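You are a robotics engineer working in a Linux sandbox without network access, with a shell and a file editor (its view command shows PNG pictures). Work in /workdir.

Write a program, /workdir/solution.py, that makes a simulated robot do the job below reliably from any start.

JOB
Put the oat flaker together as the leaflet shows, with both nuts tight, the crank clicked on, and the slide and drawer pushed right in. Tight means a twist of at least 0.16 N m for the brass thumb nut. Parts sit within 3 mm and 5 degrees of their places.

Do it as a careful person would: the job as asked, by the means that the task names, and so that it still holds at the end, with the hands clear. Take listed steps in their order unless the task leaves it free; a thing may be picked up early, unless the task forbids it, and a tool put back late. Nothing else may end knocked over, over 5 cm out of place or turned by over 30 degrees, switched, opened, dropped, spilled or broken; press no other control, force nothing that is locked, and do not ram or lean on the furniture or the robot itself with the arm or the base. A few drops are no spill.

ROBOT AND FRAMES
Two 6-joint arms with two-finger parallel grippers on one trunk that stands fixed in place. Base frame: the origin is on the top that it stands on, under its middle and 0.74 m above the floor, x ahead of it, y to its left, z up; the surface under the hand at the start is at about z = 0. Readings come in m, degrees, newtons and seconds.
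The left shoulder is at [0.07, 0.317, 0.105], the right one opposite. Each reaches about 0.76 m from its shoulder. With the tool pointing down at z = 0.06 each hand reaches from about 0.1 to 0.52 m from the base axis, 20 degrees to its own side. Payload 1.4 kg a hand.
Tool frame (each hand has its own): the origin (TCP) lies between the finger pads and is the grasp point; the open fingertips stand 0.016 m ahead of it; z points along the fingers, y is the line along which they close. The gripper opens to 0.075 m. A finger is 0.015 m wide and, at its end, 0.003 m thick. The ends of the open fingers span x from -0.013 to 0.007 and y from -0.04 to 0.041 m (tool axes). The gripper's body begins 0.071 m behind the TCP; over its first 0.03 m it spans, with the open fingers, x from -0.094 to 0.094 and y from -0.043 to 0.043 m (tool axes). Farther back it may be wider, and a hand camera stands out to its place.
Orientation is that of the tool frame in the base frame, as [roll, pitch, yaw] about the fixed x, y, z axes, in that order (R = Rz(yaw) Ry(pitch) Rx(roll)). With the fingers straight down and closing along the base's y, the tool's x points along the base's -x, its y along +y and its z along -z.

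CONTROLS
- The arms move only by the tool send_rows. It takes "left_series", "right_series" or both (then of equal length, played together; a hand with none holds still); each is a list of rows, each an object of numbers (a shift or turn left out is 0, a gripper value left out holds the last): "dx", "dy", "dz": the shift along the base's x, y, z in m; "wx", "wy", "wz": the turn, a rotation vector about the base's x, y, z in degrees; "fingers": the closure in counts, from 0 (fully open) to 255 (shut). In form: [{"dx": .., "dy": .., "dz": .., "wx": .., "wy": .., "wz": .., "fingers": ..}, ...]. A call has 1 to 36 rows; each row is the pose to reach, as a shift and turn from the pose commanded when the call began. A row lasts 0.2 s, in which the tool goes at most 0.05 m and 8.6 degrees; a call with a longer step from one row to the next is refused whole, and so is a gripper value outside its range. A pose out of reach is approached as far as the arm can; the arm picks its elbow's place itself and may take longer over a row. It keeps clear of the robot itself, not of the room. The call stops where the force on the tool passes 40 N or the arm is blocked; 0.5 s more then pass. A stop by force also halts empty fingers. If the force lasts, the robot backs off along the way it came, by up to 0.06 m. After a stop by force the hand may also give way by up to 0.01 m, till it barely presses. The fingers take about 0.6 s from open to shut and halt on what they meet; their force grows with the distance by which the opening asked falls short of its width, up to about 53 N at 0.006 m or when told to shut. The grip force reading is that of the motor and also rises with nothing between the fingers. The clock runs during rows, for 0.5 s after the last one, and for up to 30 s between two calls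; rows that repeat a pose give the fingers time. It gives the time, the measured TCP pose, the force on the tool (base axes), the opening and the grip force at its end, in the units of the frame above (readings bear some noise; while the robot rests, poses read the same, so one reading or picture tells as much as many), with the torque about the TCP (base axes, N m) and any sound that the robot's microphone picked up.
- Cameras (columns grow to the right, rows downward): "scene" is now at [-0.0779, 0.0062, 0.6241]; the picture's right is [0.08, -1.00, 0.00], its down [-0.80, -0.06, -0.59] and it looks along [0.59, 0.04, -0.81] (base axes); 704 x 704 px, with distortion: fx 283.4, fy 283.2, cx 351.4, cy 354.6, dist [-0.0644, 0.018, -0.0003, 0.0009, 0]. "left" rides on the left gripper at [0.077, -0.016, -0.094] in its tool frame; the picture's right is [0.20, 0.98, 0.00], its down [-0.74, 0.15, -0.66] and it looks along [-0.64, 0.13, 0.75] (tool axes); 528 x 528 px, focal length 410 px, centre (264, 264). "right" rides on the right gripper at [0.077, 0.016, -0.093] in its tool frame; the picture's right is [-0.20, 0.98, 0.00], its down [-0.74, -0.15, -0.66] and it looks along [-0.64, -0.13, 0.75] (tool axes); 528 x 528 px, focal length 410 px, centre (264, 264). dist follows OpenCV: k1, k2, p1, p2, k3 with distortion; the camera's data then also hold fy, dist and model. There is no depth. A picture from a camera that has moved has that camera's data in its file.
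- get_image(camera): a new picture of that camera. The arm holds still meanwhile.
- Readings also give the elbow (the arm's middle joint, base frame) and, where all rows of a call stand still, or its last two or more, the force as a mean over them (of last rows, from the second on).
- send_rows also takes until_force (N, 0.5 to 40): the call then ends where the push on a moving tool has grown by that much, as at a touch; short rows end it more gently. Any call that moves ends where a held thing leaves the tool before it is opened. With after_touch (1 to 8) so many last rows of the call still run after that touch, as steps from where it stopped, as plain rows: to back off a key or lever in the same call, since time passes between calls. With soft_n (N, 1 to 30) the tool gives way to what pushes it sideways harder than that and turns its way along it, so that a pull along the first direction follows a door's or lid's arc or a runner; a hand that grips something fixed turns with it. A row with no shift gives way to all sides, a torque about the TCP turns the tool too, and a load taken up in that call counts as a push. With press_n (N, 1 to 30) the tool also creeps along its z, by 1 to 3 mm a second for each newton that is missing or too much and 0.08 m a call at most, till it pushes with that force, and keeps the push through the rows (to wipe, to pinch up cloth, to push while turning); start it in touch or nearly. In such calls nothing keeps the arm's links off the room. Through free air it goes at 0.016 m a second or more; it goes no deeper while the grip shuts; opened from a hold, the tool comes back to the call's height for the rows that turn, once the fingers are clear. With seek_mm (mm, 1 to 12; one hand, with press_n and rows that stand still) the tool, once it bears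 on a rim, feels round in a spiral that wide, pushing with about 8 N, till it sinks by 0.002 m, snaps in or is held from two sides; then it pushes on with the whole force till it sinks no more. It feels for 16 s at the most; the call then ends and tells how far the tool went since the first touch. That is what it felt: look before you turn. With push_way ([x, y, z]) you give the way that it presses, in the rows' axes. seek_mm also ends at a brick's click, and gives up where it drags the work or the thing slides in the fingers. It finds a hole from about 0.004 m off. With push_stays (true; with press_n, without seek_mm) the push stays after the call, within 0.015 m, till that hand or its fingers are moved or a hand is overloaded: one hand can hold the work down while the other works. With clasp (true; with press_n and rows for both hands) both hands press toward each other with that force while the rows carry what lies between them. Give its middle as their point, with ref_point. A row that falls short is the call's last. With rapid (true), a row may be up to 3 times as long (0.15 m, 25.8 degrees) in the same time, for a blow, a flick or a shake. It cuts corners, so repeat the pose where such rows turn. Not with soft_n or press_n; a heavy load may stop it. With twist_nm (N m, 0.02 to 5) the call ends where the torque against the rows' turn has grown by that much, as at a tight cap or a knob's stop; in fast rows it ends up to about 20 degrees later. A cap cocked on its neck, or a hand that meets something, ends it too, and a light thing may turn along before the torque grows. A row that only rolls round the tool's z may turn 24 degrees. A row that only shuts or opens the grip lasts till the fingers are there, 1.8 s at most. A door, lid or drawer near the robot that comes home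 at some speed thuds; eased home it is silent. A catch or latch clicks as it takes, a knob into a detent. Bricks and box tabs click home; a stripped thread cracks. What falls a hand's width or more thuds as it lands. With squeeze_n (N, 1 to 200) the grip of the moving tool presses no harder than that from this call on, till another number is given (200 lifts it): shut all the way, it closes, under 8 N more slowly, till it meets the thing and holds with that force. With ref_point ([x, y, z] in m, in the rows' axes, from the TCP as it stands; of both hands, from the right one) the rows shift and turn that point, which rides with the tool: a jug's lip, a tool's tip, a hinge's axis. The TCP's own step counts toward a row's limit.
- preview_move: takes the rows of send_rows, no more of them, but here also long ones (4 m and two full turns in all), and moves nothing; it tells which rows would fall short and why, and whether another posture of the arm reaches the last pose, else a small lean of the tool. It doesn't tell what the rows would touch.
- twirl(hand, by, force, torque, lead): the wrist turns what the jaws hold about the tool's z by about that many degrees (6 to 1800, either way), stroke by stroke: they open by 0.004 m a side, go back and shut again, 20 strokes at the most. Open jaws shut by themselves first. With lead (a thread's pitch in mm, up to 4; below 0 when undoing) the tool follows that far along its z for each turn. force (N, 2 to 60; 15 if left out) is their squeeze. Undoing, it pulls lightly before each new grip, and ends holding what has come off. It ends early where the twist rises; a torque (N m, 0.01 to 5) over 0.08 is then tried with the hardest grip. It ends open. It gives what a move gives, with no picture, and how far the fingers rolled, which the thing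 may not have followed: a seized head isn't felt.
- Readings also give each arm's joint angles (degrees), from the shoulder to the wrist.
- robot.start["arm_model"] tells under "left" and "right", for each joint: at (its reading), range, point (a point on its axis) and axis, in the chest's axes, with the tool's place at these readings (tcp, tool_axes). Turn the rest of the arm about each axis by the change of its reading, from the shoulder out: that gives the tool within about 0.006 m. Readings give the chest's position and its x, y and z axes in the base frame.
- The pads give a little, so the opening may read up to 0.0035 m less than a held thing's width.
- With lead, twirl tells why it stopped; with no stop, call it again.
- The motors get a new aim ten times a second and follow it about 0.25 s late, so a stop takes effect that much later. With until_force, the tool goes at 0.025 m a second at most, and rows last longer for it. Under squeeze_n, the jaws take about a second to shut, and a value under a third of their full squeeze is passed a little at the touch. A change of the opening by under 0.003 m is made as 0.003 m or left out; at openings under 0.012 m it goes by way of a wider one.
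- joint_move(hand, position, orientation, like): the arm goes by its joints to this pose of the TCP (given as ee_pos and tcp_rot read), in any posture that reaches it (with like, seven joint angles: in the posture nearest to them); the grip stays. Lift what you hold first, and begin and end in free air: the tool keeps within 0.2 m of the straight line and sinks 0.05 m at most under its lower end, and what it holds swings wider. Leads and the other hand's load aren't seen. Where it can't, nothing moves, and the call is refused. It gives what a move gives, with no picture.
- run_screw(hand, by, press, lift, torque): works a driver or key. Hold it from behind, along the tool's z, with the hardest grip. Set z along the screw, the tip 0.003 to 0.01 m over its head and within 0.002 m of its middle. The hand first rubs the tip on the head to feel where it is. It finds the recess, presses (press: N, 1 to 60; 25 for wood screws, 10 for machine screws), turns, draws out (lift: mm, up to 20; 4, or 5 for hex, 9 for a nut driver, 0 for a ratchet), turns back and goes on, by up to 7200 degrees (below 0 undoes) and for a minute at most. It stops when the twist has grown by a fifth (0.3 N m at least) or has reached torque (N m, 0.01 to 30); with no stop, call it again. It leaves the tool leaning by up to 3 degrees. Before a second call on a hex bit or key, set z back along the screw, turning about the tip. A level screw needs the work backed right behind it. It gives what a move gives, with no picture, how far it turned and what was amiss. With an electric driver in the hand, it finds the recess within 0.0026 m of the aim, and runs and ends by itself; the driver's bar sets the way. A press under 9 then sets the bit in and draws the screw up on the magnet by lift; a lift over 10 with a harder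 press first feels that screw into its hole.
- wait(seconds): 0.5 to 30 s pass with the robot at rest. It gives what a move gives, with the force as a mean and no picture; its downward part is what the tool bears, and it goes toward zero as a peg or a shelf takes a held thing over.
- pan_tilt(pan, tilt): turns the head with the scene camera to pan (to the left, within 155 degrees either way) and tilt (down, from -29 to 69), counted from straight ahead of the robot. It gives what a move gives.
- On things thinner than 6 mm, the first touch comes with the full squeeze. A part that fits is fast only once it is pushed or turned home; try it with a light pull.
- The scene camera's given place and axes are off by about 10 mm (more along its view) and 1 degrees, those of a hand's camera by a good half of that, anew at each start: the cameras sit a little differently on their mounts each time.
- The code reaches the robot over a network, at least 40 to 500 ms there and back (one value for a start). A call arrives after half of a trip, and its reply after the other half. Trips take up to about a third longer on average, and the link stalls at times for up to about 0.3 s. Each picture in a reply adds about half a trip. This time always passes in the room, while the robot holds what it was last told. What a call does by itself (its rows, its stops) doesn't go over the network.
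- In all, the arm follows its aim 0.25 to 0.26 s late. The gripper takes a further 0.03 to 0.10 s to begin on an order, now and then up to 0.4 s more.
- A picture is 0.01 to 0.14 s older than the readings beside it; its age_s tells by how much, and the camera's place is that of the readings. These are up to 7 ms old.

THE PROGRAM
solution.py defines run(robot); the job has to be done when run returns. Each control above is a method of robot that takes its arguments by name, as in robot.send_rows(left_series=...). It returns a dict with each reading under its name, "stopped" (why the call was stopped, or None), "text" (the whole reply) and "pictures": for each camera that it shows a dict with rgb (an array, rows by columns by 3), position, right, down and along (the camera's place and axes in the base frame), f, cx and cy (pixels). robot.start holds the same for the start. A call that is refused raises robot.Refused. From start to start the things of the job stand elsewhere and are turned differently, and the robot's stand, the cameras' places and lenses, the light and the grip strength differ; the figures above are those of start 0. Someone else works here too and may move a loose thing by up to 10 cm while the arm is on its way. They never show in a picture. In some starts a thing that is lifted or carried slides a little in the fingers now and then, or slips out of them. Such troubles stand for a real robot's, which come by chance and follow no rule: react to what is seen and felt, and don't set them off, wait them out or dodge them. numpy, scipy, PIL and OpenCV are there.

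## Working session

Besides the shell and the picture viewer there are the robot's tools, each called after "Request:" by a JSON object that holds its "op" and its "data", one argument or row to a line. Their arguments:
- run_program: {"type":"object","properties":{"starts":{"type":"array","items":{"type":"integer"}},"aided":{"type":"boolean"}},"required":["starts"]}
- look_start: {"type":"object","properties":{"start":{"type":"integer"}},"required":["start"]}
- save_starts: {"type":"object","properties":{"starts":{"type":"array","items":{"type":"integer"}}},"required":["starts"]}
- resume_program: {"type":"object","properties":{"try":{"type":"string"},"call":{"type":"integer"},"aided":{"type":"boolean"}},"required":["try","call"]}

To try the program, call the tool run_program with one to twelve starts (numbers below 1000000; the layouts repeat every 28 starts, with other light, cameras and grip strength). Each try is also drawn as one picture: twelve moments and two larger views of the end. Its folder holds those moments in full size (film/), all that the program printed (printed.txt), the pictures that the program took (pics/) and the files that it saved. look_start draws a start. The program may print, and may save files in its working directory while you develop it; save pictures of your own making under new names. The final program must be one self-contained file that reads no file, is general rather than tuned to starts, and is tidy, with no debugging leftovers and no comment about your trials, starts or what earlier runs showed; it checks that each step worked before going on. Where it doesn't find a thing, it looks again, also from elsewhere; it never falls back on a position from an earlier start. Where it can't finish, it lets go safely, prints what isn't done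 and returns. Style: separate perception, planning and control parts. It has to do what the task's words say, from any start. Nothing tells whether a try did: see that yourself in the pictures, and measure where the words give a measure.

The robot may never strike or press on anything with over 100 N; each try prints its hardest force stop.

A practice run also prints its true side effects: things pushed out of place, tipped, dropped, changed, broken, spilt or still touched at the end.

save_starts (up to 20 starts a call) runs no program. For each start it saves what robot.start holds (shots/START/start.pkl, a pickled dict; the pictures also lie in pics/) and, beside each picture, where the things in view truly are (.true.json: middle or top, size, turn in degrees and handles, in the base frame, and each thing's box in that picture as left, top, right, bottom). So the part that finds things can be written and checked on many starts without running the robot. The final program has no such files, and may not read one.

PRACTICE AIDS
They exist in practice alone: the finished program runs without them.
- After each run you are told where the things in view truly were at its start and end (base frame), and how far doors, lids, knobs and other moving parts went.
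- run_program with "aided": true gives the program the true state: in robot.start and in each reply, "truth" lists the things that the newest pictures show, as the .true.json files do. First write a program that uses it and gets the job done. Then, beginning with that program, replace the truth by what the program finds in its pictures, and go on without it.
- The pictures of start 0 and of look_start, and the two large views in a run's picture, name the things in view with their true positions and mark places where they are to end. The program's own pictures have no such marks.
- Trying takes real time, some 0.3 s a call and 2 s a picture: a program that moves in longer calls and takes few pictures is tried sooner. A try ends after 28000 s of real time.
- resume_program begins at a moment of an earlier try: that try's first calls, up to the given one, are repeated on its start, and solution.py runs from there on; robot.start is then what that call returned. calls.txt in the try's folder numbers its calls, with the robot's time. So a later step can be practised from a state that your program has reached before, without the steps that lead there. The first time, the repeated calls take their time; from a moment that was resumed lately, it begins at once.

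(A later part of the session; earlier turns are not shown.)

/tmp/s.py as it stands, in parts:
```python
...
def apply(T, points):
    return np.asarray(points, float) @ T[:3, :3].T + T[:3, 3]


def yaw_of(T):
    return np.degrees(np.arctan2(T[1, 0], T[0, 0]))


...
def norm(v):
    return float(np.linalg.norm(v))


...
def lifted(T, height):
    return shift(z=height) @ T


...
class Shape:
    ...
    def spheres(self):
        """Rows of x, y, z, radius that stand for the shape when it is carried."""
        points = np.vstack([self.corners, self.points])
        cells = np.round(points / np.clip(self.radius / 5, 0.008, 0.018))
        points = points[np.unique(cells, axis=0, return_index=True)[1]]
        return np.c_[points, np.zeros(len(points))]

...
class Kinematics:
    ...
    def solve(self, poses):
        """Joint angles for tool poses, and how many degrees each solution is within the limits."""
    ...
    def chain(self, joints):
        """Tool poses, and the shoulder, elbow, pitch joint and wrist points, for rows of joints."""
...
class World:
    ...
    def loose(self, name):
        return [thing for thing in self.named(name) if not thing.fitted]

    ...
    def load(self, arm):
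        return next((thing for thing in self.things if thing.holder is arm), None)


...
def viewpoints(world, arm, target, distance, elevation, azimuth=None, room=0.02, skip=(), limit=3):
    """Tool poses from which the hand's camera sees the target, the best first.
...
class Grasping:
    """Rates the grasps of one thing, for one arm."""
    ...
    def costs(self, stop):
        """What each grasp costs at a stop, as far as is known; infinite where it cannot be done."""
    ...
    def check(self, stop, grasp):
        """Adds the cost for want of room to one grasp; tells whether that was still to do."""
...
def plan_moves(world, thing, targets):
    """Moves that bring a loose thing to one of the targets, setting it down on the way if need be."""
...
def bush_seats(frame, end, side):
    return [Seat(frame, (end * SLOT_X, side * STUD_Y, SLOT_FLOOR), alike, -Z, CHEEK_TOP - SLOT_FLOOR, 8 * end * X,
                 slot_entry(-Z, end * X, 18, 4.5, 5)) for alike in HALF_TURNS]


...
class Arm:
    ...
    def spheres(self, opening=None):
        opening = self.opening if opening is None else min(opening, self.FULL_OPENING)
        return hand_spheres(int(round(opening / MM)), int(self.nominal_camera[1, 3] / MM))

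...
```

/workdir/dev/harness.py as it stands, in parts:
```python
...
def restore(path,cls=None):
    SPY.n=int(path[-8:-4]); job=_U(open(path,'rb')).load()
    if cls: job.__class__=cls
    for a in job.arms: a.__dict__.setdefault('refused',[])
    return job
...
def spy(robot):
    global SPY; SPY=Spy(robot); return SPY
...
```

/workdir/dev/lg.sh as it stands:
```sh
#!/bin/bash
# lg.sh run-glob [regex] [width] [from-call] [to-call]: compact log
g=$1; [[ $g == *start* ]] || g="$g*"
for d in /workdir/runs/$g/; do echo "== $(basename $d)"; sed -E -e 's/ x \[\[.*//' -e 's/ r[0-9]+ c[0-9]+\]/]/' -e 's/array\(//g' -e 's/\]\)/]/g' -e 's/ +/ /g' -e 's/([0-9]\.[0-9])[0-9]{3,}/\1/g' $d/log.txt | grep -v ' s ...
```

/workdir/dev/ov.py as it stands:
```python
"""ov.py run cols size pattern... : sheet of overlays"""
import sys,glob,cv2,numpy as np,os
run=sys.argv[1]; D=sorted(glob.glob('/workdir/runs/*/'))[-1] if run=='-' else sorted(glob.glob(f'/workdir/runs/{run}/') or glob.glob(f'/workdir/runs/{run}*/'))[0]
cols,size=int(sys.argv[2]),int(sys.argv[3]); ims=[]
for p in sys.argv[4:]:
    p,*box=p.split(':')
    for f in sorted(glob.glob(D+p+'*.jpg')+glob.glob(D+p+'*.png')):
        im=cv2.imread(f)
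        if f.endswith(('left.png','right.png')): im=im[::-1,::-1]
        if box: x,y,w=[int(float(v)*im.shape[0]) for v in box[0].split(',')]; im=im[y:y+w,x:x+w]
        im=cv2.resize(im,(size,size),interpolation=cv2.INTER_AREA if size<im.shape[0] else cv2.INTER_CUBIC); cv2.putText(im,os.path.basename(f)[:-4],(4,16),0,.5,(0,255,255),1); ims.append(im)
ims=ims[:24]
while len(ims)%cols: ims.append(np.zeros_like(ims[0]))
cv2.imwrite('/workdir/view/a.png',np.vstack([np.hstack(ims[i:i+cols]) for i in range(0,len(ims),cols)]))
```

View /workdir/view/a.png

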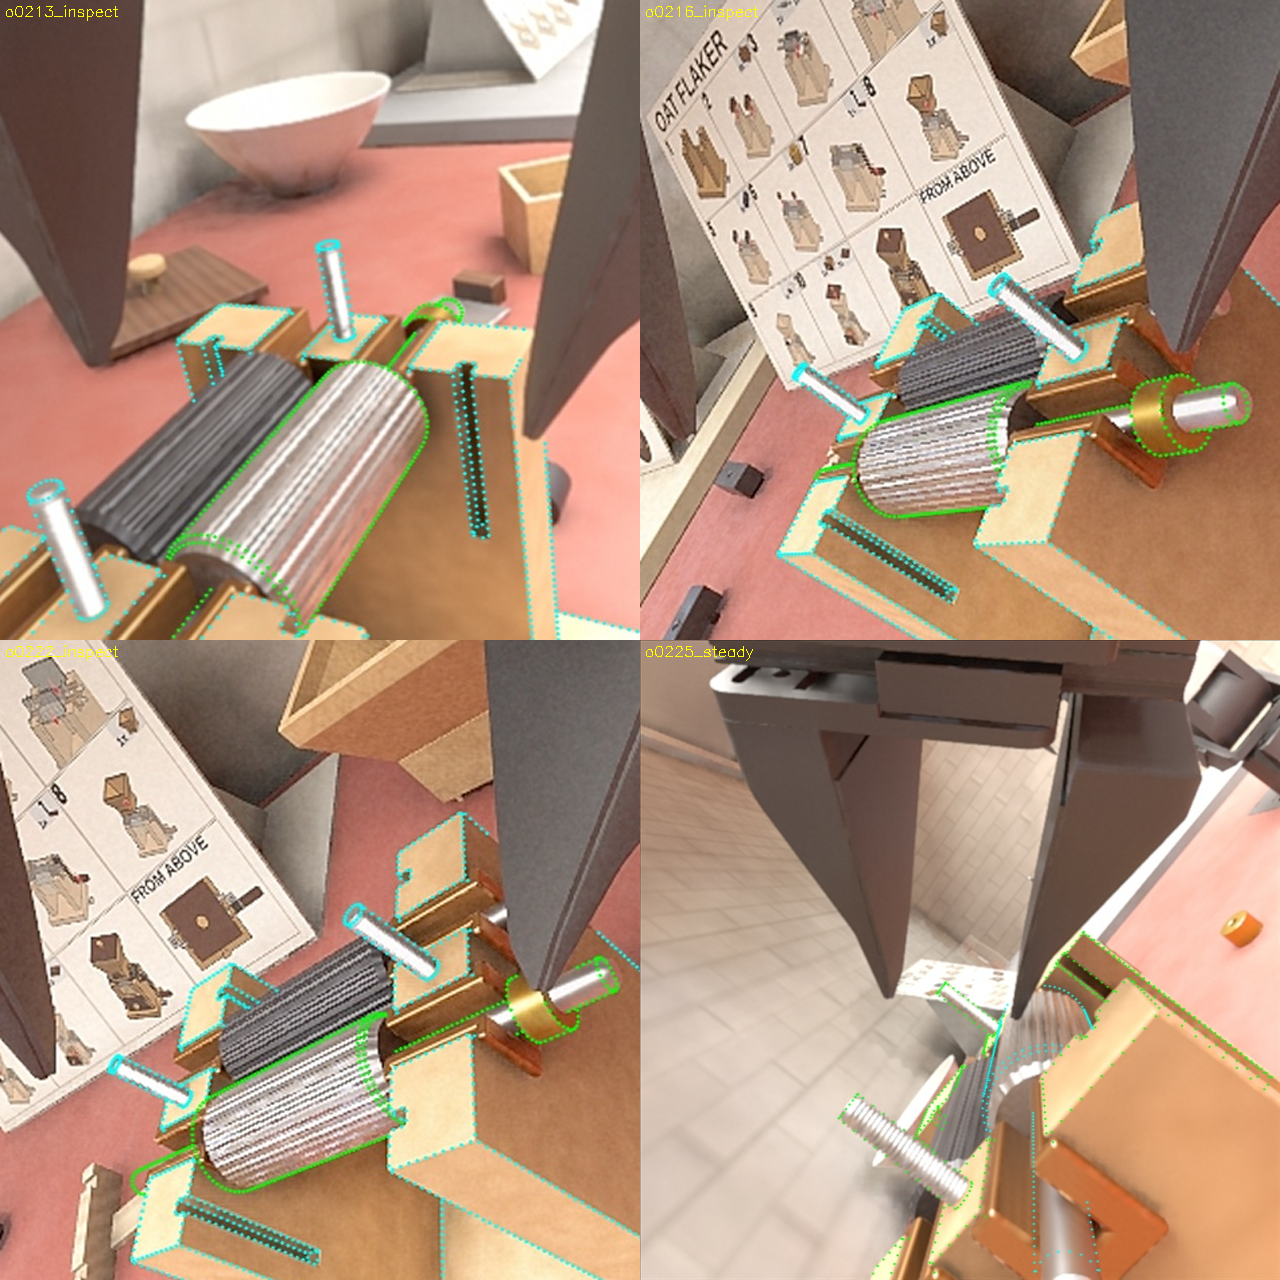

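```bash
cd /workdir; dev/lg.sh 037_start24 . 260 111 128; dev/lg.sh 037_start7 'moves|TROUBLE|call|closed' 230 107 150; dev/lg.sh 037_start12 'moves|TROUBLE|call|locate|found|frame \[' 230 40 127; dev/lg.sh 037_start3 'moves|TROUBLE|call|locate|found|frame \[' 200 40 160
```

```text
== 037_start24
[111 222s] fit inspect bush 0.70/191 frame 0.81/719
[111 222s] error bush [ 1.09 -1.6 -0.74 -0.4 -0.02 0.59]
[111 222s] CHECKPOINT front left bush
[112 226s] call send_rows {} stopped: stopped in row 10 (left hand): the arm was blocked; the commanded pose is now the measured one | the left forearm leant on something, up to 19 N / stops so far: 1 / stopped in row 10 (left hand): the arm was blocked; the c
[112 226s] ODD send_rows {'the left forearm leant on something, up to 19 N': ''}
[115 229s] fit locate bush bush 0.77/312
[115 229s] moves bush [169.56 240.63 10.55] [('left', 80, [ 0.32, -0.13, -0.94], [140., 80.]), ('left', 77, [ 0.17, 0.01, -0.98], [338.98, 62.51])]
[117 235s] fit before grasp bush 0.81/283
[118 237s] ODD send_rows {'the left forearm leant on something, up to 27 N': ''}
[119 239s] ODD send_rows {'the left forearm leant on something, up to 27 N': ''}
[119 239s] closed 29.8 30.8 [-0.93 0.43 19.55 0.22 3.17 -0.22] [-5.2 1.5 10.4]
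[120 241s] ODD send_rows {'the left forearm leant on something, up to 27 N': ''}
[120 241s] TROUBLE front right bush an arm was stopped: the left forearm leant on something, up to 27 N
[121 248s] ODD send_rows {'the left forearm leant on something, up to 6 N': ''}
[121 248s] TROUBLE front right bush an arm was stopped: the left forearm leant on something, up to 6 N
[128 259s] fit locate bush bush 0.73/306
[128 259s] moves bush [141. 73.64 10.55] [('left', 77, [ 0.17, 0.01, -0.98], [338.98, 62.51])]
== 037_start7
[111 221s] moves bush [ 90.95 182.73 10.55] [('left', 61, [ 0.5 , -0.01, -0.87], [ 320.97, -154.94])]
[113 231s] call send_rows {} stopped: None | left hand out of reach, approached as far as the arm can: row 4 (row 4: the arm would meet the robot's body; short by 0.005 m and 2.0 degrees)
[113 231s] TROUBLE front right bush an arm was stopped: left hand out of reach, approached as far as the arm can
[116 236s] moves bush [ 87.58 179.54 10.55] [('right', 72, [-0., 0., -1.], [ 320.97, -154.94])]
[118 251s] call send_rows {} stopped: None | right hand out of reach, approached as far as the arm can: row 31 (row 31: the arm would meet the robot's body; short by 0.009 m and 1.0 degrees)
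[118 251s] TROUBLE front right bush an arm was stopped: right hand out of reach, approached as far as the arm can
[121 255s] moves bush [ 92.57 180.82 10.55] [('left', 67, [ 0.13, 0.32, -0.94], [240., 60.]), ('right', 68, [ 0.17, -0. , -0.98], [ 320.97, -154.94])]
[123 268s] call send_rows {} stopped: None | left hand out of reach, approached as far as the arm can: row 19 (row 19: the arm would meet the robot's body; short by 0.013 m and 2.0 degrees)
[123 268s] TROUBLE front right bush an arm was stopped: left hand out of reach, approached as far as the arm can
[126 272s] moves bush [ 89.82 181.79 10.55] [('left', 73, [ 0., 0., -1.], [160., -20.]), ('right', 68, [ 0.17, -0. , -0.98], [ 320.97, -154.94])]
[127 274s] call send_rows {} stopped: None | left hand out of reach, approached as far as the arm can: row 3 (row 3: the arm would meet the robot's body; short by 0.005 m and 6.0 degrees)
[127 274s] TROUBLE front right bush an arm was stopped: left hand out of reach, approached as far as the arm can
[130 276s] moves bush [ 89.37 180.97 10.56] [('left', 72, [ 0., 0., -1.], [240., 60.]), ('right', 68, [ 0.17, -0. , -0.98], [ 320.97, -154.94])]
[131 285s] call send_rows {} stopped: None | left hand out of reach, approached as far as the arm can: row 35 (row 35: the arm would meet the robot's body; short by 0.003 m and 5.0 degrees)
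[131 285s] TROUBLE front right bush an arm was stopped: left hand out of reach, approached as far as the arm can
[134 292s] moves bush [ 90.33 182.25 10.55] [('left', 65, [ 0.13, 0.32, -0.94], [240., 60.]), ('right', 68, [ 0.17, -0. , -0.98], [ 320.97, -154.94])]
[135 295s] call send_rows {} stopped: None | left hand out of reach, approached as far as the arm can: row 2 (row 2: the arm would meet the robot's body; short by 0.004 m and 3.0 degrees)
[135 295s] TROUBLE front right bush an arm was stopped: left hand out of reach, approached as far as the arm can
[138 297s] moves bush [ 90.89 182.62 10.55] [('left', 175, [ 0.5 , -0. , -0.87], [240., 60.]), ('right', 68, [ 0.17, -0. , -0.98], [ 320.97, -154.94])]
[142 306s] closed 20.9 19.0 [-1.19 0.18 -1.45 -0.12 -0.17 0.06] [ 1.8 -1. 1.7]
== 037_start12
[44 96s] frame [361.25 -96.31] 1.4
[47 101s] fit locate bush bush 0.83/307
[47 101s] moves bush [ 489.26 -117.29 10.54] [('right', 58, [ 0.64, 0.02, -0.77], [375.51, -44.66])]
[67 136s] fit locate bush bush 0.28/220
[70 148s] fit locate bush bush 0.86/169
[70 148s] moves bush [238.05 147.37 10.55] [('right', 58, [ 0.64, 0.02, -0.77], [ 378.04, -147.23])]
[90 182s] fit locate bush bush 0.23/209
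[93 194s] fit locate bush bush 0.65/60
[93 194s] TROUBLE front left bush no hand can take the bush to its place
[96 207s] fit locate bush bush 0.76/312
[96 207s] moves bush [109.62 59.88 10.55] [('right', 81, [ 0.34, 0.01, -0.94], [344.42, -45.43])]
[118 255s] fit locate bush bush 0.60/150
[118 255s] TROUBLE front right bush no hand can take the bush to its place
[121 261s] fit locate bush bush 0.48/39
[121 261s] TROUBLE front right bush the bush is not where it lay
[125 271s] found bush 1.38 [210.68 25.59 10.55]
[127 279s] fit locate bush bush 0.64/250
[127 279s] TROUBLE front right bush no hand can take the bush to its place
== 037_start3
[40 80s] frame [351.66 -1.29] 0.3
[44 91s] fit locate bush bush 0.73/278
[44 91s] moves bush [241.03 41.51 10.55] [('left', 58, [ 0.64, 0. , -0.77], [366.95, 50.1 ])]
[51 100s] call send_rows {} stopped: stopped in row 4 (left hand): the held thing left the tool; the commanded pose is now the measured one | stopped in row 4 (left hand): the held thing left the tool
[51 100s] TROUBLE back left bush an arm was stopped: stopped in row 4 (left hand): the held thing left the tool; the commanded pose is now the measured one
[54 103s] fit locate bush bush 0.80/243
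[54 103s] moves bush [274.25 147.48 10.54] [('left', 91, [ 0.64, 0. , -0.77], [366.95, 50.1 ])]
[77 136s] fit locate bush bush 0.18/311
[80 148s] fit locate bush bush 0.47/328
[80 148s] TROUBLE back right bush the bush is not where it lay
[83 158s] fit locate bush bush 0.67/310
[83 158s] moves bush [497.88 363.21 10.55] [('left', 72, [ 0., 0., -1.], [160., -20.]), ('right', 58, [ 0.64, 0. , -0.77], [367.52, -52.5 ])]
[97 187s] fit locate bush bush 0.76/310
[97 187s] moves bush [158.4 -12.99 10.55] [('right', 58, [ 0.64, 0. , -0.77], [367.52, -52.5 ])]
[118 218s] found bush 1.26 [231.07 98.32 10.55]
[118 218s] found bush 1.24 [242.6 -8.23 10.55]
[122 230s] fit locate bush bush 0.52/210
[122 230s] TROUBLE front left bush no hand can take the bush to its place
[124 232s] fit locate bush bush 0.51/240
[124 232s] TROUBLE front left bush no hand can take the bush to its place
[126 234s] fit locate bush bush 0.51/240
[126 234s] TROUBLE front left bush no hand can take the bush to its place
[128 235s] fit locate bush bush 0.50/240
[128 235s] TROUBLE front left bush the bush is not where it lay
[131 249s] fit locate bush bush 0.76/283
[131 249s] moves bush [231.38 96.59 10.55] [('left', 77, [ 0.17, 0. , -0.98], [335.85, 49.93])]
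[155 288s] found bush 1.26 [242.34 -7.39 10.85]
[157 297s] fit locate bush bush 0.69/254
[157 297s] TROUBLE front right bush no hand can take the bush to its place
[159 299s] fit locate bush bush 0.69/256
[159 299s] TROUBLE front right bush no hand can take the bush to its place
```

```bash
cd /workdir; head -c 600 runs/037_start24/calls.txt; sed -n '112,120p' runs/037_start24/calls.txt | cut -c1-200; python3 dev/ov.py 037_start12 4 400 o0067_loc o0070_loc o0090_loc o0093_loc o0118_loc o0121_loc o0127_loc; cp view/a.png view/b.png;  python3 dev/ov.py 037_start3 4 400 o0077_loc o0080_loc o0122_loc o0157_loc; python3 -c "
import cv2,numpy as np
cv2.imwrite('view/a.png',np.vstack([cv2.imread('view/b.png'),cv2.imread('view/a.png')]))"; python3 - <<'EOF'
import json
for n in (12,3,24,7):
    d=json.load(open(f'/workdir/shots/{n}/pics/000_scene.true.json'))
    print(n,[t['centre'][:2]+[t['yaw']] for t in d['things'] if 'bush' in t['name']])
EOF
```

```text
1 2.9 s send_rows
2 7.9 s send_rows
3 8.9 s joint_move
4 12.0 s send_rows
5 16.9 s send_rows
6 17.9 s joint_move
7 19.4 s pan_tilt
8 19.7 s get_image
9 30.6 s send_rows
10 31.0 s get_image
11 31.6 s get_image
12 33.9 s send_rows
13 34.2 s get_image
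14 36.7 s send_rows
15 37.0 s get_image
16 40.9 s send_rows
17 41.2 s get_image
18 44.7 s send_rows
19 45.0 s get_image
20 47.8 s send_rows
21 48.2 s get_image
22 50.1 s send_rows
23 50.4 s get_image
24 57.2 s send_rows
25 58.2 s joint_move
26 64.4 s send_rows
27 64.7 s get_image
28 65.4 s get_image
29 68.1 s send_rows
30 68.5 s get_image
31 72.4 s 112 226.3 s send_rows
113 227.7 s send_rows
114 228.8 s joint_move
115 229.1 s get_image
116 234.7 s send_rows
117 235.1 s get_image
118 237.4 s send_rows
119 239.2 s send_rows
120 240.6 s send_rows
12 [[0.101, 0.066, -95.0], [0.474, -0.126, -31.0], [0.233, 0.14, 89.0], [0.234, 0.067, 81.0]]
3 [[0.231, 0.101, 2.0], [0.238, 0.043, 104.0], [0.496, 0.362, -56.0], [0.27, 0.147, -83.0]]
24 [[0.147, 0.086, 61.0], [0.176, 0.234, -120.0], [0.207, -0.001, 134.0], [0.496, 0.136, -130.0]]
7 [[0.098, 0.179, 100.0], [0.566, -0.071, 136.0], [0.476, -0.144, -36.0], [0.179, 0.03, -70.0]]
```

View /workdir/view/a.png

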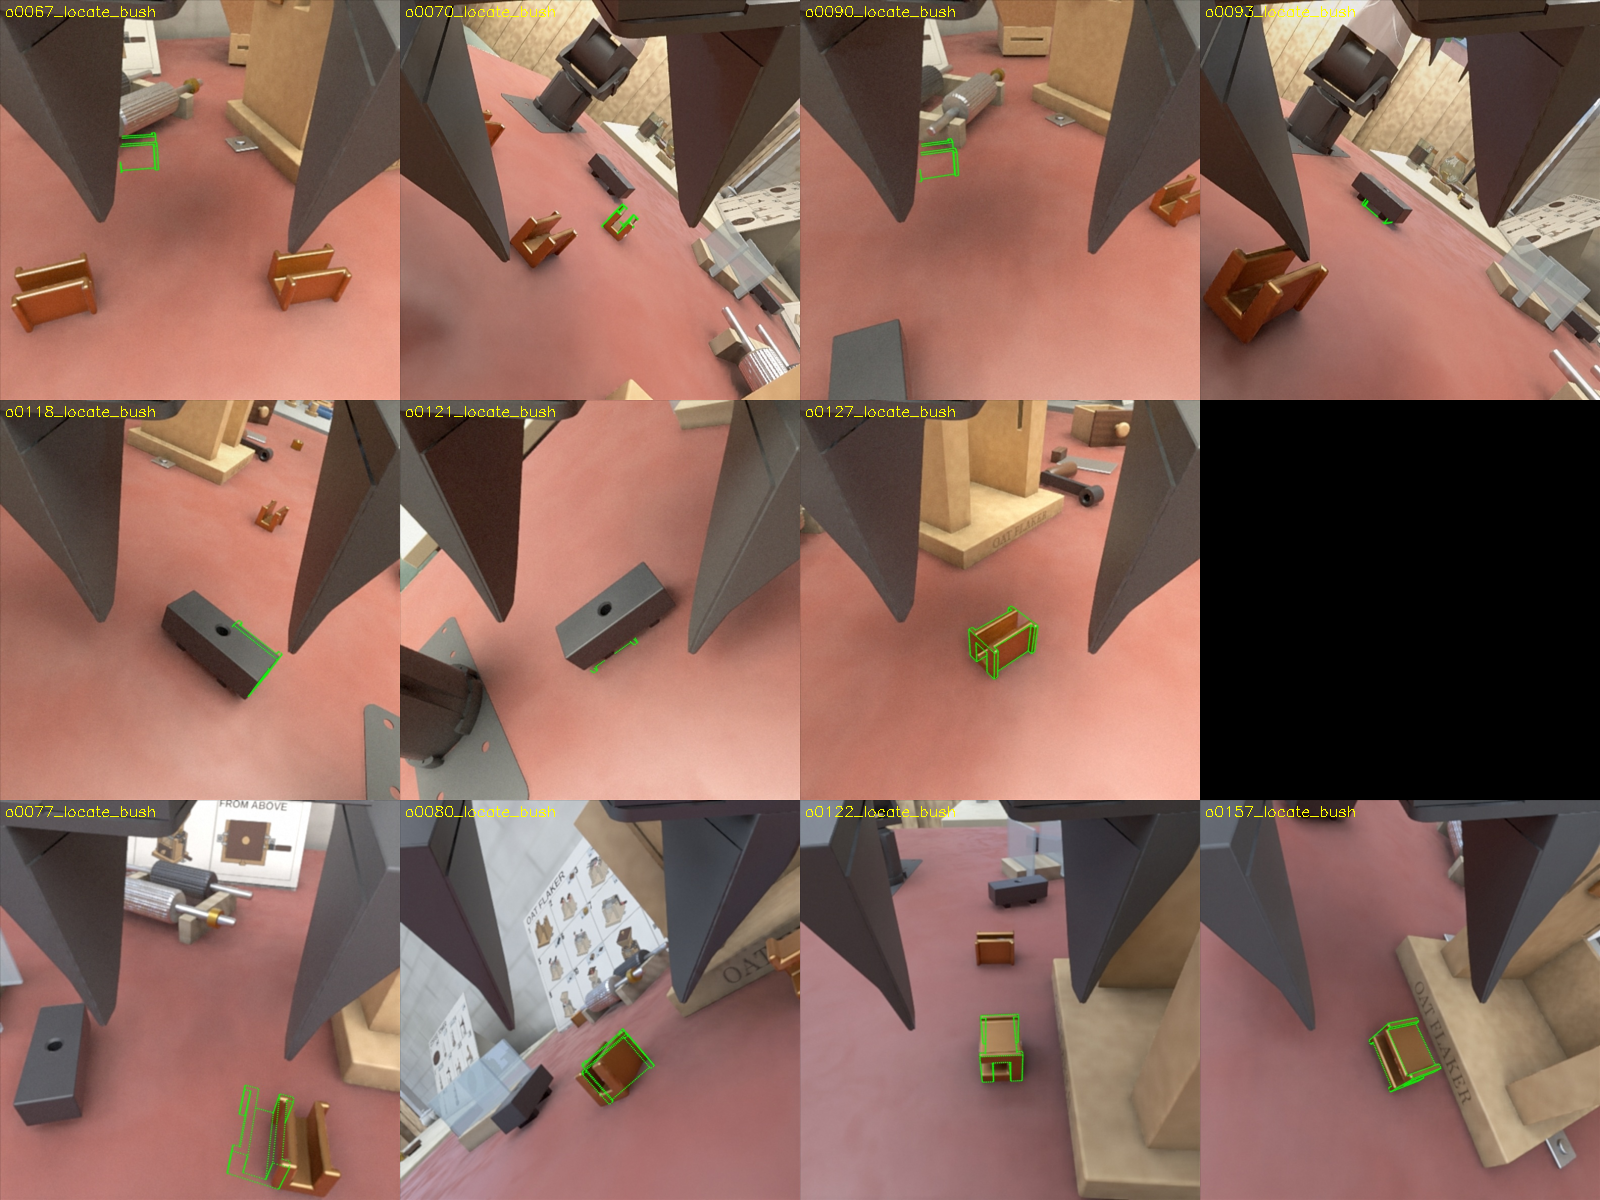

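```bash
cd /workdir; cat > dev/off.py <<'EOF'
"""exec this for offline work with checkpoints: s=load('037_start24',111)"""
import os; os.chdir('/tmp')
exec(open('/workdir/dev/harness.py').read())
class _R:
    Refused=KeyError
    def __init__(s,n): s.start=pickle.load(open(f'/workdir/shots/{n%28}/start.pkl','rb'))
def load(run,n):
    spy(_R(int(run.split('start')[1]))); return restore(f'/workdir/runs/{run}/ck{n:04d}.pkl')
def listing(s):
    for t in s.world.things:
        if t.kind.name!='obstacle': print(t.kind.name,(t.middle*1e3).round(),round(yaw_of(t.place)),'F'*t.fitted,end='; ')
    print()
EOF
cat > /tmp/t.py <<'EOF'
exec(open('/workdir/dev/off.py').read())
s=load('037_start24',111); listing(s); a=s.left
b=min(s.world.loose('bush'),key=lambda t:norm(t.middle-[.17,.24,0]))
b.place=KINDS['bush'].at(np.array([.16956,.24063,0]),yaw_of(b.place),KINDS['bush'].lying[0])
for T in viewpoints(s.world,a,b.middle,0.14+1.5*b.shape.radius,50,None,0.02,[b])[:1]+[b.place@b.kind.grasps[80]]:
    q,sl=a.kin.solve(T); print(T[:3,3],T[:3,2],q,sl); print(a.kin.chain(q)[1][0]*1e3)
print(a.kin.low,a.kin.high,a.aim,s.right.aim)
EOF
python3 /tmp/t.py; python3 dev/ov.py 037_start24 2 500 o0115_loc o0117_bef
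```

```text
nut [ 248. -153.    8.] 1 ; slide [ 438. -167.    9.] 78 ; nut [223. 112.   8.] 1 ; frame [345. 114.  79.] 2 ; drawer [ 379. -309.   28.] 32 ; bush [370.  64. 119.] 2 F; bush [335. 165. 119.] -178 F; hopper [629. 123.  56.] -100 ; lid [ 658. -154.   19.] 63 ; guard block [178. 459.   9.] -6 ; guard [154. 461.  35.] -6 ; guard [202. 457.  35.] -6 ; bush [170. 245.  11.] 152 ; clamp [294. 564.  12.] 5 ; leaflet [657. 494. 132.] 2 ; roller rest [414. 393.  12.] 19 ; long roller [385. 377.  24.] 19 ; short roller [444. 404.  24.] 19 ; clamp [427. 648.  12.] 82 ; bush [366. 166. 119.] -178 F; bowl [ 702. -416.   37.] 2 ; crank [374. -53.  10.] -32 ; 
[0.2  0.24 0.07] [-0.48  0.13 -0.87] [[-30.43   6.19 118.72  84.   100.69  76.49]] [4.]
[[ 76.35 289.78 104.8 ]
 [ 99.42 275.54 367.4 ]
 [305.33 161.33 276.95]
 [273.81 179.23 212.44]]
[0.17 0.24 0.02] [ 0.3  -0.16 -0.94] [[-32.53 -80.08 165.32  73.92  92.53 175.07]] [-57.07]
[[  75.98  289.15  104.79]
 [-146.98  424.03  147.13]
 [  56.69  300.09  229.48]
 [  78.68  287.18  160.01]]
[-173.  -88.    2.  -88.   15. -118.] [148. 118. 175.  88. 165. 118.] [-27.88 -13.56 107.58  60.67  98.05  43.39] [-85.  -5.  85.  60.  90.   0.]
```

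```bash
cd /workdir; cat > /tmp/t.py <<'EOF'
exec(open('/workdir/dev/off.py').read())
s=load('037_start24',111); a=s.left
b=min(s.world.loose('bush'),key=lambda t:norm(t.middle-[.17,.24,0]))
b.place=KINDS['bush'].at(np.array([.16956,.24063,0]),yaw_of(b.place)+180,KINDS['bush'].lying[0])
for T in [b.place@b.kind.grasps[80],lifted(b.place@b.kind.grasps[80],.02)]:
    q,sl=a.kin.solve(T); print(T[:3,3],T[:3,2],T[:3,0],q,sl); print(a.kin.chain(q)[1][0]*1e3, apply(T,a.camera[:3,3])*1e3)
print(SPY.start['arm_model']['left'])
EOF
python3 /tmp/t.py; ls runs/037_start24/film runs/037_start24/pics | head -20
```

```text
[0.17 0.24 0.02] [-0.3   0.16 -0.94] [-0.83  0.43  0.34] [[-28.86   5.15 132.07  62.48  93.85  -1.3 ]] [25.52]
[[ 76.61 290.26 104.8 ]
 [ 95.72 279.03 367.87]
 [282.95 182.   229.46]
 [260.44 194.08 160.01]] [122.76 244.39 146.16]
[0.17 0.24 0.04] [-0.3   0.16 -0.94] [-0.83  0.43  0.34] [[-28.84   2.66 129.46  67.58  93.84  -1.28]] [20.42]
[[ 76.61 290.27 104.8 ]
 [ 85.56 284.34 368.58]
 [282.95 182.01 249.46]
 [260.44 194.08 180.01]] [122.76 244.39 166.16]
{'at': [0.49, 25.42, 0.0, 73.09, 82.4, 89.72, 0.63], 'range': [[-148.0, 173.0], [-88.0, 118.0], [0.0, 0.0], [2.0, 175.0], [-88.0, 88.0], [2.0, 178.0], [-118.0, 118.0]], 'point': [[0.06, 0.3, -0.0409], [0.08, 0.2998, 0.0], [0.08, 0.2998, 0.0], [0.1933, 0.2988, 0.2385], [0.4445, 0.2967, 0.2616], [0.4828, 0.2964, 0.1869], [0.4428, 0.2966, 0.1523]], 'axis': [[0.0, 0.0, -1.0], [0.0085, 1.0, 0.0], [0.0, 0.0, 0.0], [0.0085, 1.0, 0.0], [0.0085, 1.0, 0.0], [0.9998, -0.0085, -0.0159], [0.0159, 0.0047, 0.9999]], 'slides': [False, False, False, False, False, False, False], 'tcp': [0.3967, 0.2959, 0.022], 'tool_axes': [[-0.9999, -0.0025, 0.0159], [-0.0026, 1.0, -0.0046], [-0.0159, -0.0047, -0.9999]]}
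runs/037_start24/film:
00_0s.png
01_57s.png
02_113s.png
03_185s.png
04_295s.png
05_462s.png
06_692s.png
07_824s.png
08_997s.png
09_1240s.png
10_1477s.png
11_1762s.png

runs/037_start24/pics:
000_left.json
000_left.png
000_right.json
000_right.png
000_scene.json
```

View /workdir/view/a.png

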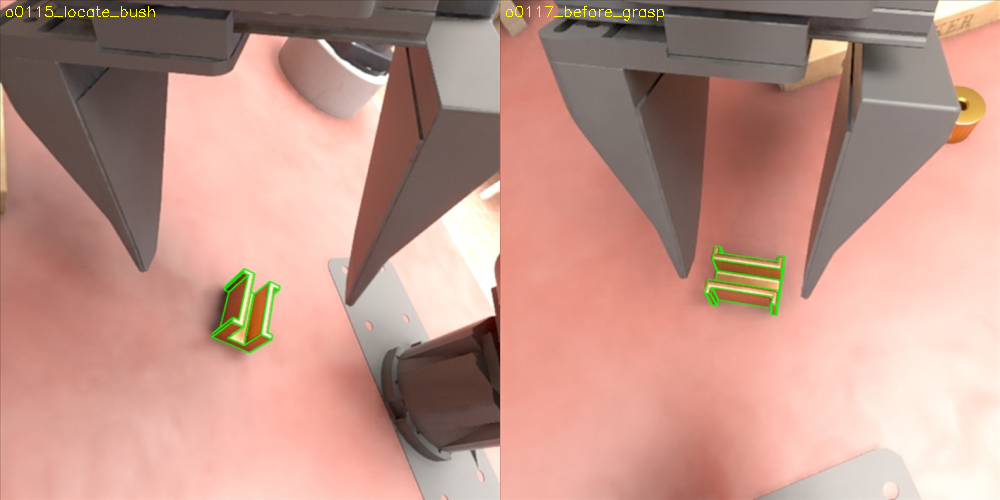

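```bash
cd /workdir; cat > /tmp/t.py <<'EOF'
exec(open('/workdir/dev/off.py').read())
s=load('037_start24',111); a=s.left
b=min(s.world.loose('bush'),key=lambda t:norm(t.middle-[.17,.24,0]))
b.place=KINDS['bush'].at(np.array([.16956,.24063,0]),yaw_of(b.place)+180,KINDS['bush'].lying[0])
def own(T):
    q,sl=a.kin.solve(T); L=a.kin.chain(q)[1][0]; sp=a.spheres(.04); P=apply(T,sp[:,:3]); d=L[1]-L[0]
    t=np.clip((P-L[0])@d/(d@d),0,1); g=np.linalg.norm(P-L[0]-t[:,None]*d,axis=1)-sp[:,3]; i=g.argmin(); return g[i]*1e3,t[i],sp[i]*1e3
for h in (0,.02,.034): print(own(lifted(b.place@b.kind.grasps[80],h)))
for T in viewpoints(s.world,a,b.middle,0.14+1.5*b.shape.radius,50,None,0.02,[b]): print(own(T))
import glob
ck=sorted(glob.glob('/workdir/runs/037_start12/ck*'))[-1]; print(ck)
s=load('037_start12',int(ck[-8:-4])); listing(s)
b=s.world.loose('bush')[0]
for yaw in (30,60,-30,-60):
    b.place=KINDS['bush'].at(np.array([.21068,.0256,0]),yaw,KINDS['bush'].lying[0])
    m=plan_moves(s.world,b,bush_seats(s.world.frame,-1,-1)); print(yaw,m and [(x.arm.side,x.grasp) for x in m])
for arm in s.arms:
    g=Grasping(s.world,arm,b)
    for seat in bush_seats(s.world.frame,-1,-1):
        c=g.costs(seat); n=np.isfinite(c).sum()
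        for k in np.flatnonzero(np.isfinite(c)): g.check(seat,k)
        print(arm.side,n,np.isfinite(c).sum())
EOF
python3 /tmp/t.py; dev/lg.sh 037_start2 . 200 576 650 | grep -v 'fit sight'| head -50
```

```text
(np.float64(41.61871093647137), np.float64(0.18335585003829638), array([  87.,  -16., -105.,   20.]))
(np.float64(42.792847757691376), np.float64(0.24910883763698902), array([  87.,  -16., -105.,   20.]))
(np.float64(44.21400737391275), np.float64(0.29608664222738484), array([  87.,  -16., -105.,   20.]))
(np.float64(114.84700203700939), np.float64(0.0), array([  5.5, -21.5,  14.2,   1.5]))
(np.float64(118.16717091320653), np.float64(0.0), array([ -3.9, -21.5,  14.2,   1.5]))
(np.float64(116.21218801200992), np.float64(0.06441587187824015), array([-40.5, -28.5, -34. ,   8.5]))
/workdir/runs/037_start12/ck0114.pkl
nut [ 247. -400.    8.] 1 ; slide [ 353. -343.    9.] -169 ; nut [ 160. -184.    8.] 1 ; frame [353. -97.  79.] 1 ; drawer [ 399. -508.   28.] -36 ; guard block [393. 306.   9.] 12 ; guard [367. 302.  35.] 13 ; guard [416. 311.  35.] 12 ; clamp [193. 232.  12.] -14 ; bush [344. -45. 119.] -179 F; bush [ 378. -147.  119.] 1 F; lid [ 598. -338.   19.] 55 ; hopper [ 606. -145.   56.] 152 ; bush [198. 234.  11.] 79 ; leaflet [679. 223. 132.] 1 ; roller rest [434.  86.  12.] 35 ; long roller [415.  70.  24.] 36 ; short roller [461. 108.  24.] 31 ; clamp [492. 365.  12.] 138 ; bush [376. -45. 119.] 1 F; crank [ 307. -244.   10.] -130 ; bowl [ 697. -637.   37.] -4 ; 
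30 [('right', 68)]
60 [('right', 68)]
-30 [('right', 68)]
-60 [('right', 77)]
left 7 0
left 7 0
right 28 14
right 28 14
== 037_start2
[578 1161s] fit locate crank crank 0.80/339
[578 1161s] moves crank [ 378.88 -237.6 10. ] [('right', 33, [ 0.26, 0. , -0.97], [ 330.07, -131.24])]
[580 1164s] fit before grasp crank 0.75/274
[582 1167s] closed 5.1 6.0 [ 0.08 0.08 1. 0.05 0.23 -0.04] [-0.5 -1.2 2.9]
[588 1172s] hover [-2.68 -1.93 0.98 0.12 0.07 -0.05]
[589 1175s] entered 0 short -4.8 [-0.05 4.84 1.49 0.98 -0.04 -0.14] [-1.8 -1.9 -1.9]
[590 1176s] sunk 1.5 short -0.2 [-0.07 0.19 1. -0.39 0.06 -0.19] [-0.9 -1.3 -1. ]
[592 1178s] push 4 [0.03 3.09 0.79 0.17 0.08 0.08] [ 0. -3.7 -0.6]
[593 1179s] push 10 [ 0.4 5.07 1.04 0.55 -0.11 0.1 ] [ -0.3 -10.4 -1.3]
[594 1180s] push 14 [ 0.78 6.05 1.05 0.93 -0.4 0.11] [ 2.4 -10.4 2. ]
[595 1182s] push 17 [ 1. 6.91 1.21 1.11 -0.4 0.07] [ 0.6 -15.1 0.9]
[596 1183s] push 19 [ 1.17 7.46 1.29 1.3 -0.6 0.03] [ 2. -15.3 1.3]
[600 1187s] fit inspect crank 0.22/191 frame 0.74/143
[603 1194s] fit inspect crank 0.23/331 frame 0.85/393
[606 1206s] fit inspect crank 0.27/110 frame 0.70/148
[606 1206s] TROUBLE crank the crank is not in its place
[610 1218s] found crank 1.3 [ 293.85 -226.47 10. ]
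[612 1224s] fit locate crank crank 0.83/347
[612 1224s] moves crank [ 295.59 -226.74 9.99] [('right', 8, [ 0.26, 0. , -0.97], [ 330.07, -131.24])]
[614 1229s] fit before grasp crank 0.74/321
[616 1232s] closed 5.1 6.0 [ 0.63 -0.42 0.55 0.13 0. 0.14] [-0.4 -0.2 2.8]
[623 1241s] hover [-0.24 -0.12 1.01 0.01 0.01 0.05]
[624 1244s] entered 0 short -5.8 [ 0.88 5.75 1.42 1.28 -0.23 0.15] [-1.8 -2.4 -1.6]
[625 1245s] sunk 1.5 short -1.1 [ 1.14 1.07 0.88 -0.18 -0.24 -0.05] [-1.5 -2.8 -1.9]
[627 1247s] push 4 [ 0.58 3.42 1.3 0.29 -0.12 0.24] [-0.6 -1.5 -0.5]
[628 1248s] push 10 [ 0.46 5.08 1.75 0.67 -0.21 0.35] [ 0.7 -7.5 -1.1]
[629 1249s] push 14 [ 0.88 6.21 2.17 0.96 -0.31 0.63] [ 2.2 -9.5 0.5]
[630 1250s] push 17 [ 0.89 6.91 2.23 1.05 -0.4 0.66] [ 0.1 -14.2 -0.2]
[631 1252s] push 19 [ 1.18 7.73 2.42 1.24 -0.5 0.72] [ 0.9 -14.6 -0.3]
[635 1256s] fit inspect crank 0.27/267 frame 0.68/270
[638 1262s] fit inspect crank 0.21/332 frame 0.80/558
[642 1278s] fit inspect crank 0.36/223 frame 0.62/200
[642 1278s] TROUBLE crank the crank is not in its place
[647 1292s] found crank 1.18 [ 318.79 -172.79 10. ]
[649 1299s] fit locate crank crank 0.77/322
[649 1299s] TROUBLE crank no hand can take the crank to its place
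```

```bash
cd /workdir; python3 dev/ov.py 037_start2 3 520 o0586_s o0588_s o0603_insp o0638_insp o0649_loc o0260_insp; python3 - <<'EOF'
import json,numpy as np
for n in range(28):
    d=json.load(open(f'/workdir/shots/{n}/pics/000_scene.true.json'))['things']
    L=[t for t in d if t['name']=='long roller'][0]; S=[t for t in d if t['name']=='short roller'][0]
    v=np.subtract(S['centre'],L['centre'])[:2]; a=np.radians(L['yaw']+180)
    print(n,L['yaw'],S['yaw'],(np.array([[np.cos(a),np.sin(a)],[-np.sin(a),np.cos(a)]])@v*1e3).round(),end=' | ')
EOF
```

```text
0 -168.0 12.0 [63.  6.] | 1 172.0 -8.0 [63.  7.] | 2 -175.0 5.0 [63.  6.] | 3 160.0 -20.0 [62.  7.] | 4 165.0 -15.0 [63.  5.] | 5 170.0 -10.0 [62.  6.] | 6 -165.0 15.0 [63.  6.] | 7 155.0 -25.0 [62.  7.] | 8 160.0 -20.0 [62.  6.] | 9 -160.0 20.0 [63.  6.] | 10 -174.0 6.0 [63.  5.] | 11 177.0 -3.0 [63.  5.] | 12 -145.0 35.0 [62.  5.] | 13 -180.0 0.0 [62.  6.] | 14 -151.0 29.0 [62.  7.] | 15 178.0 -2.0 [63.  6.] | 16 -169.0 11.0 [62.  6.] | 17 -147.0 33.0 [62.  6.] | 18 174.0 -6.0 [62.  5.] | 19 -180.0 0.0 [62.  6.] | 20 -169.0 12.0 [63.  7.] | 21 163.0 -17.0 [63.  7.] | 22 166.0 -14.0 [63.  5.] | 23 -176.0 5.0 [63.  7.] | 24 -163.0 17.0 [62.  6.] | 25 -153.0 27.0 [63.  6.] | 26 155.0 -25.0 [62.  6.] | 27 -166.0 14.0 [63.  6.] | 
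```

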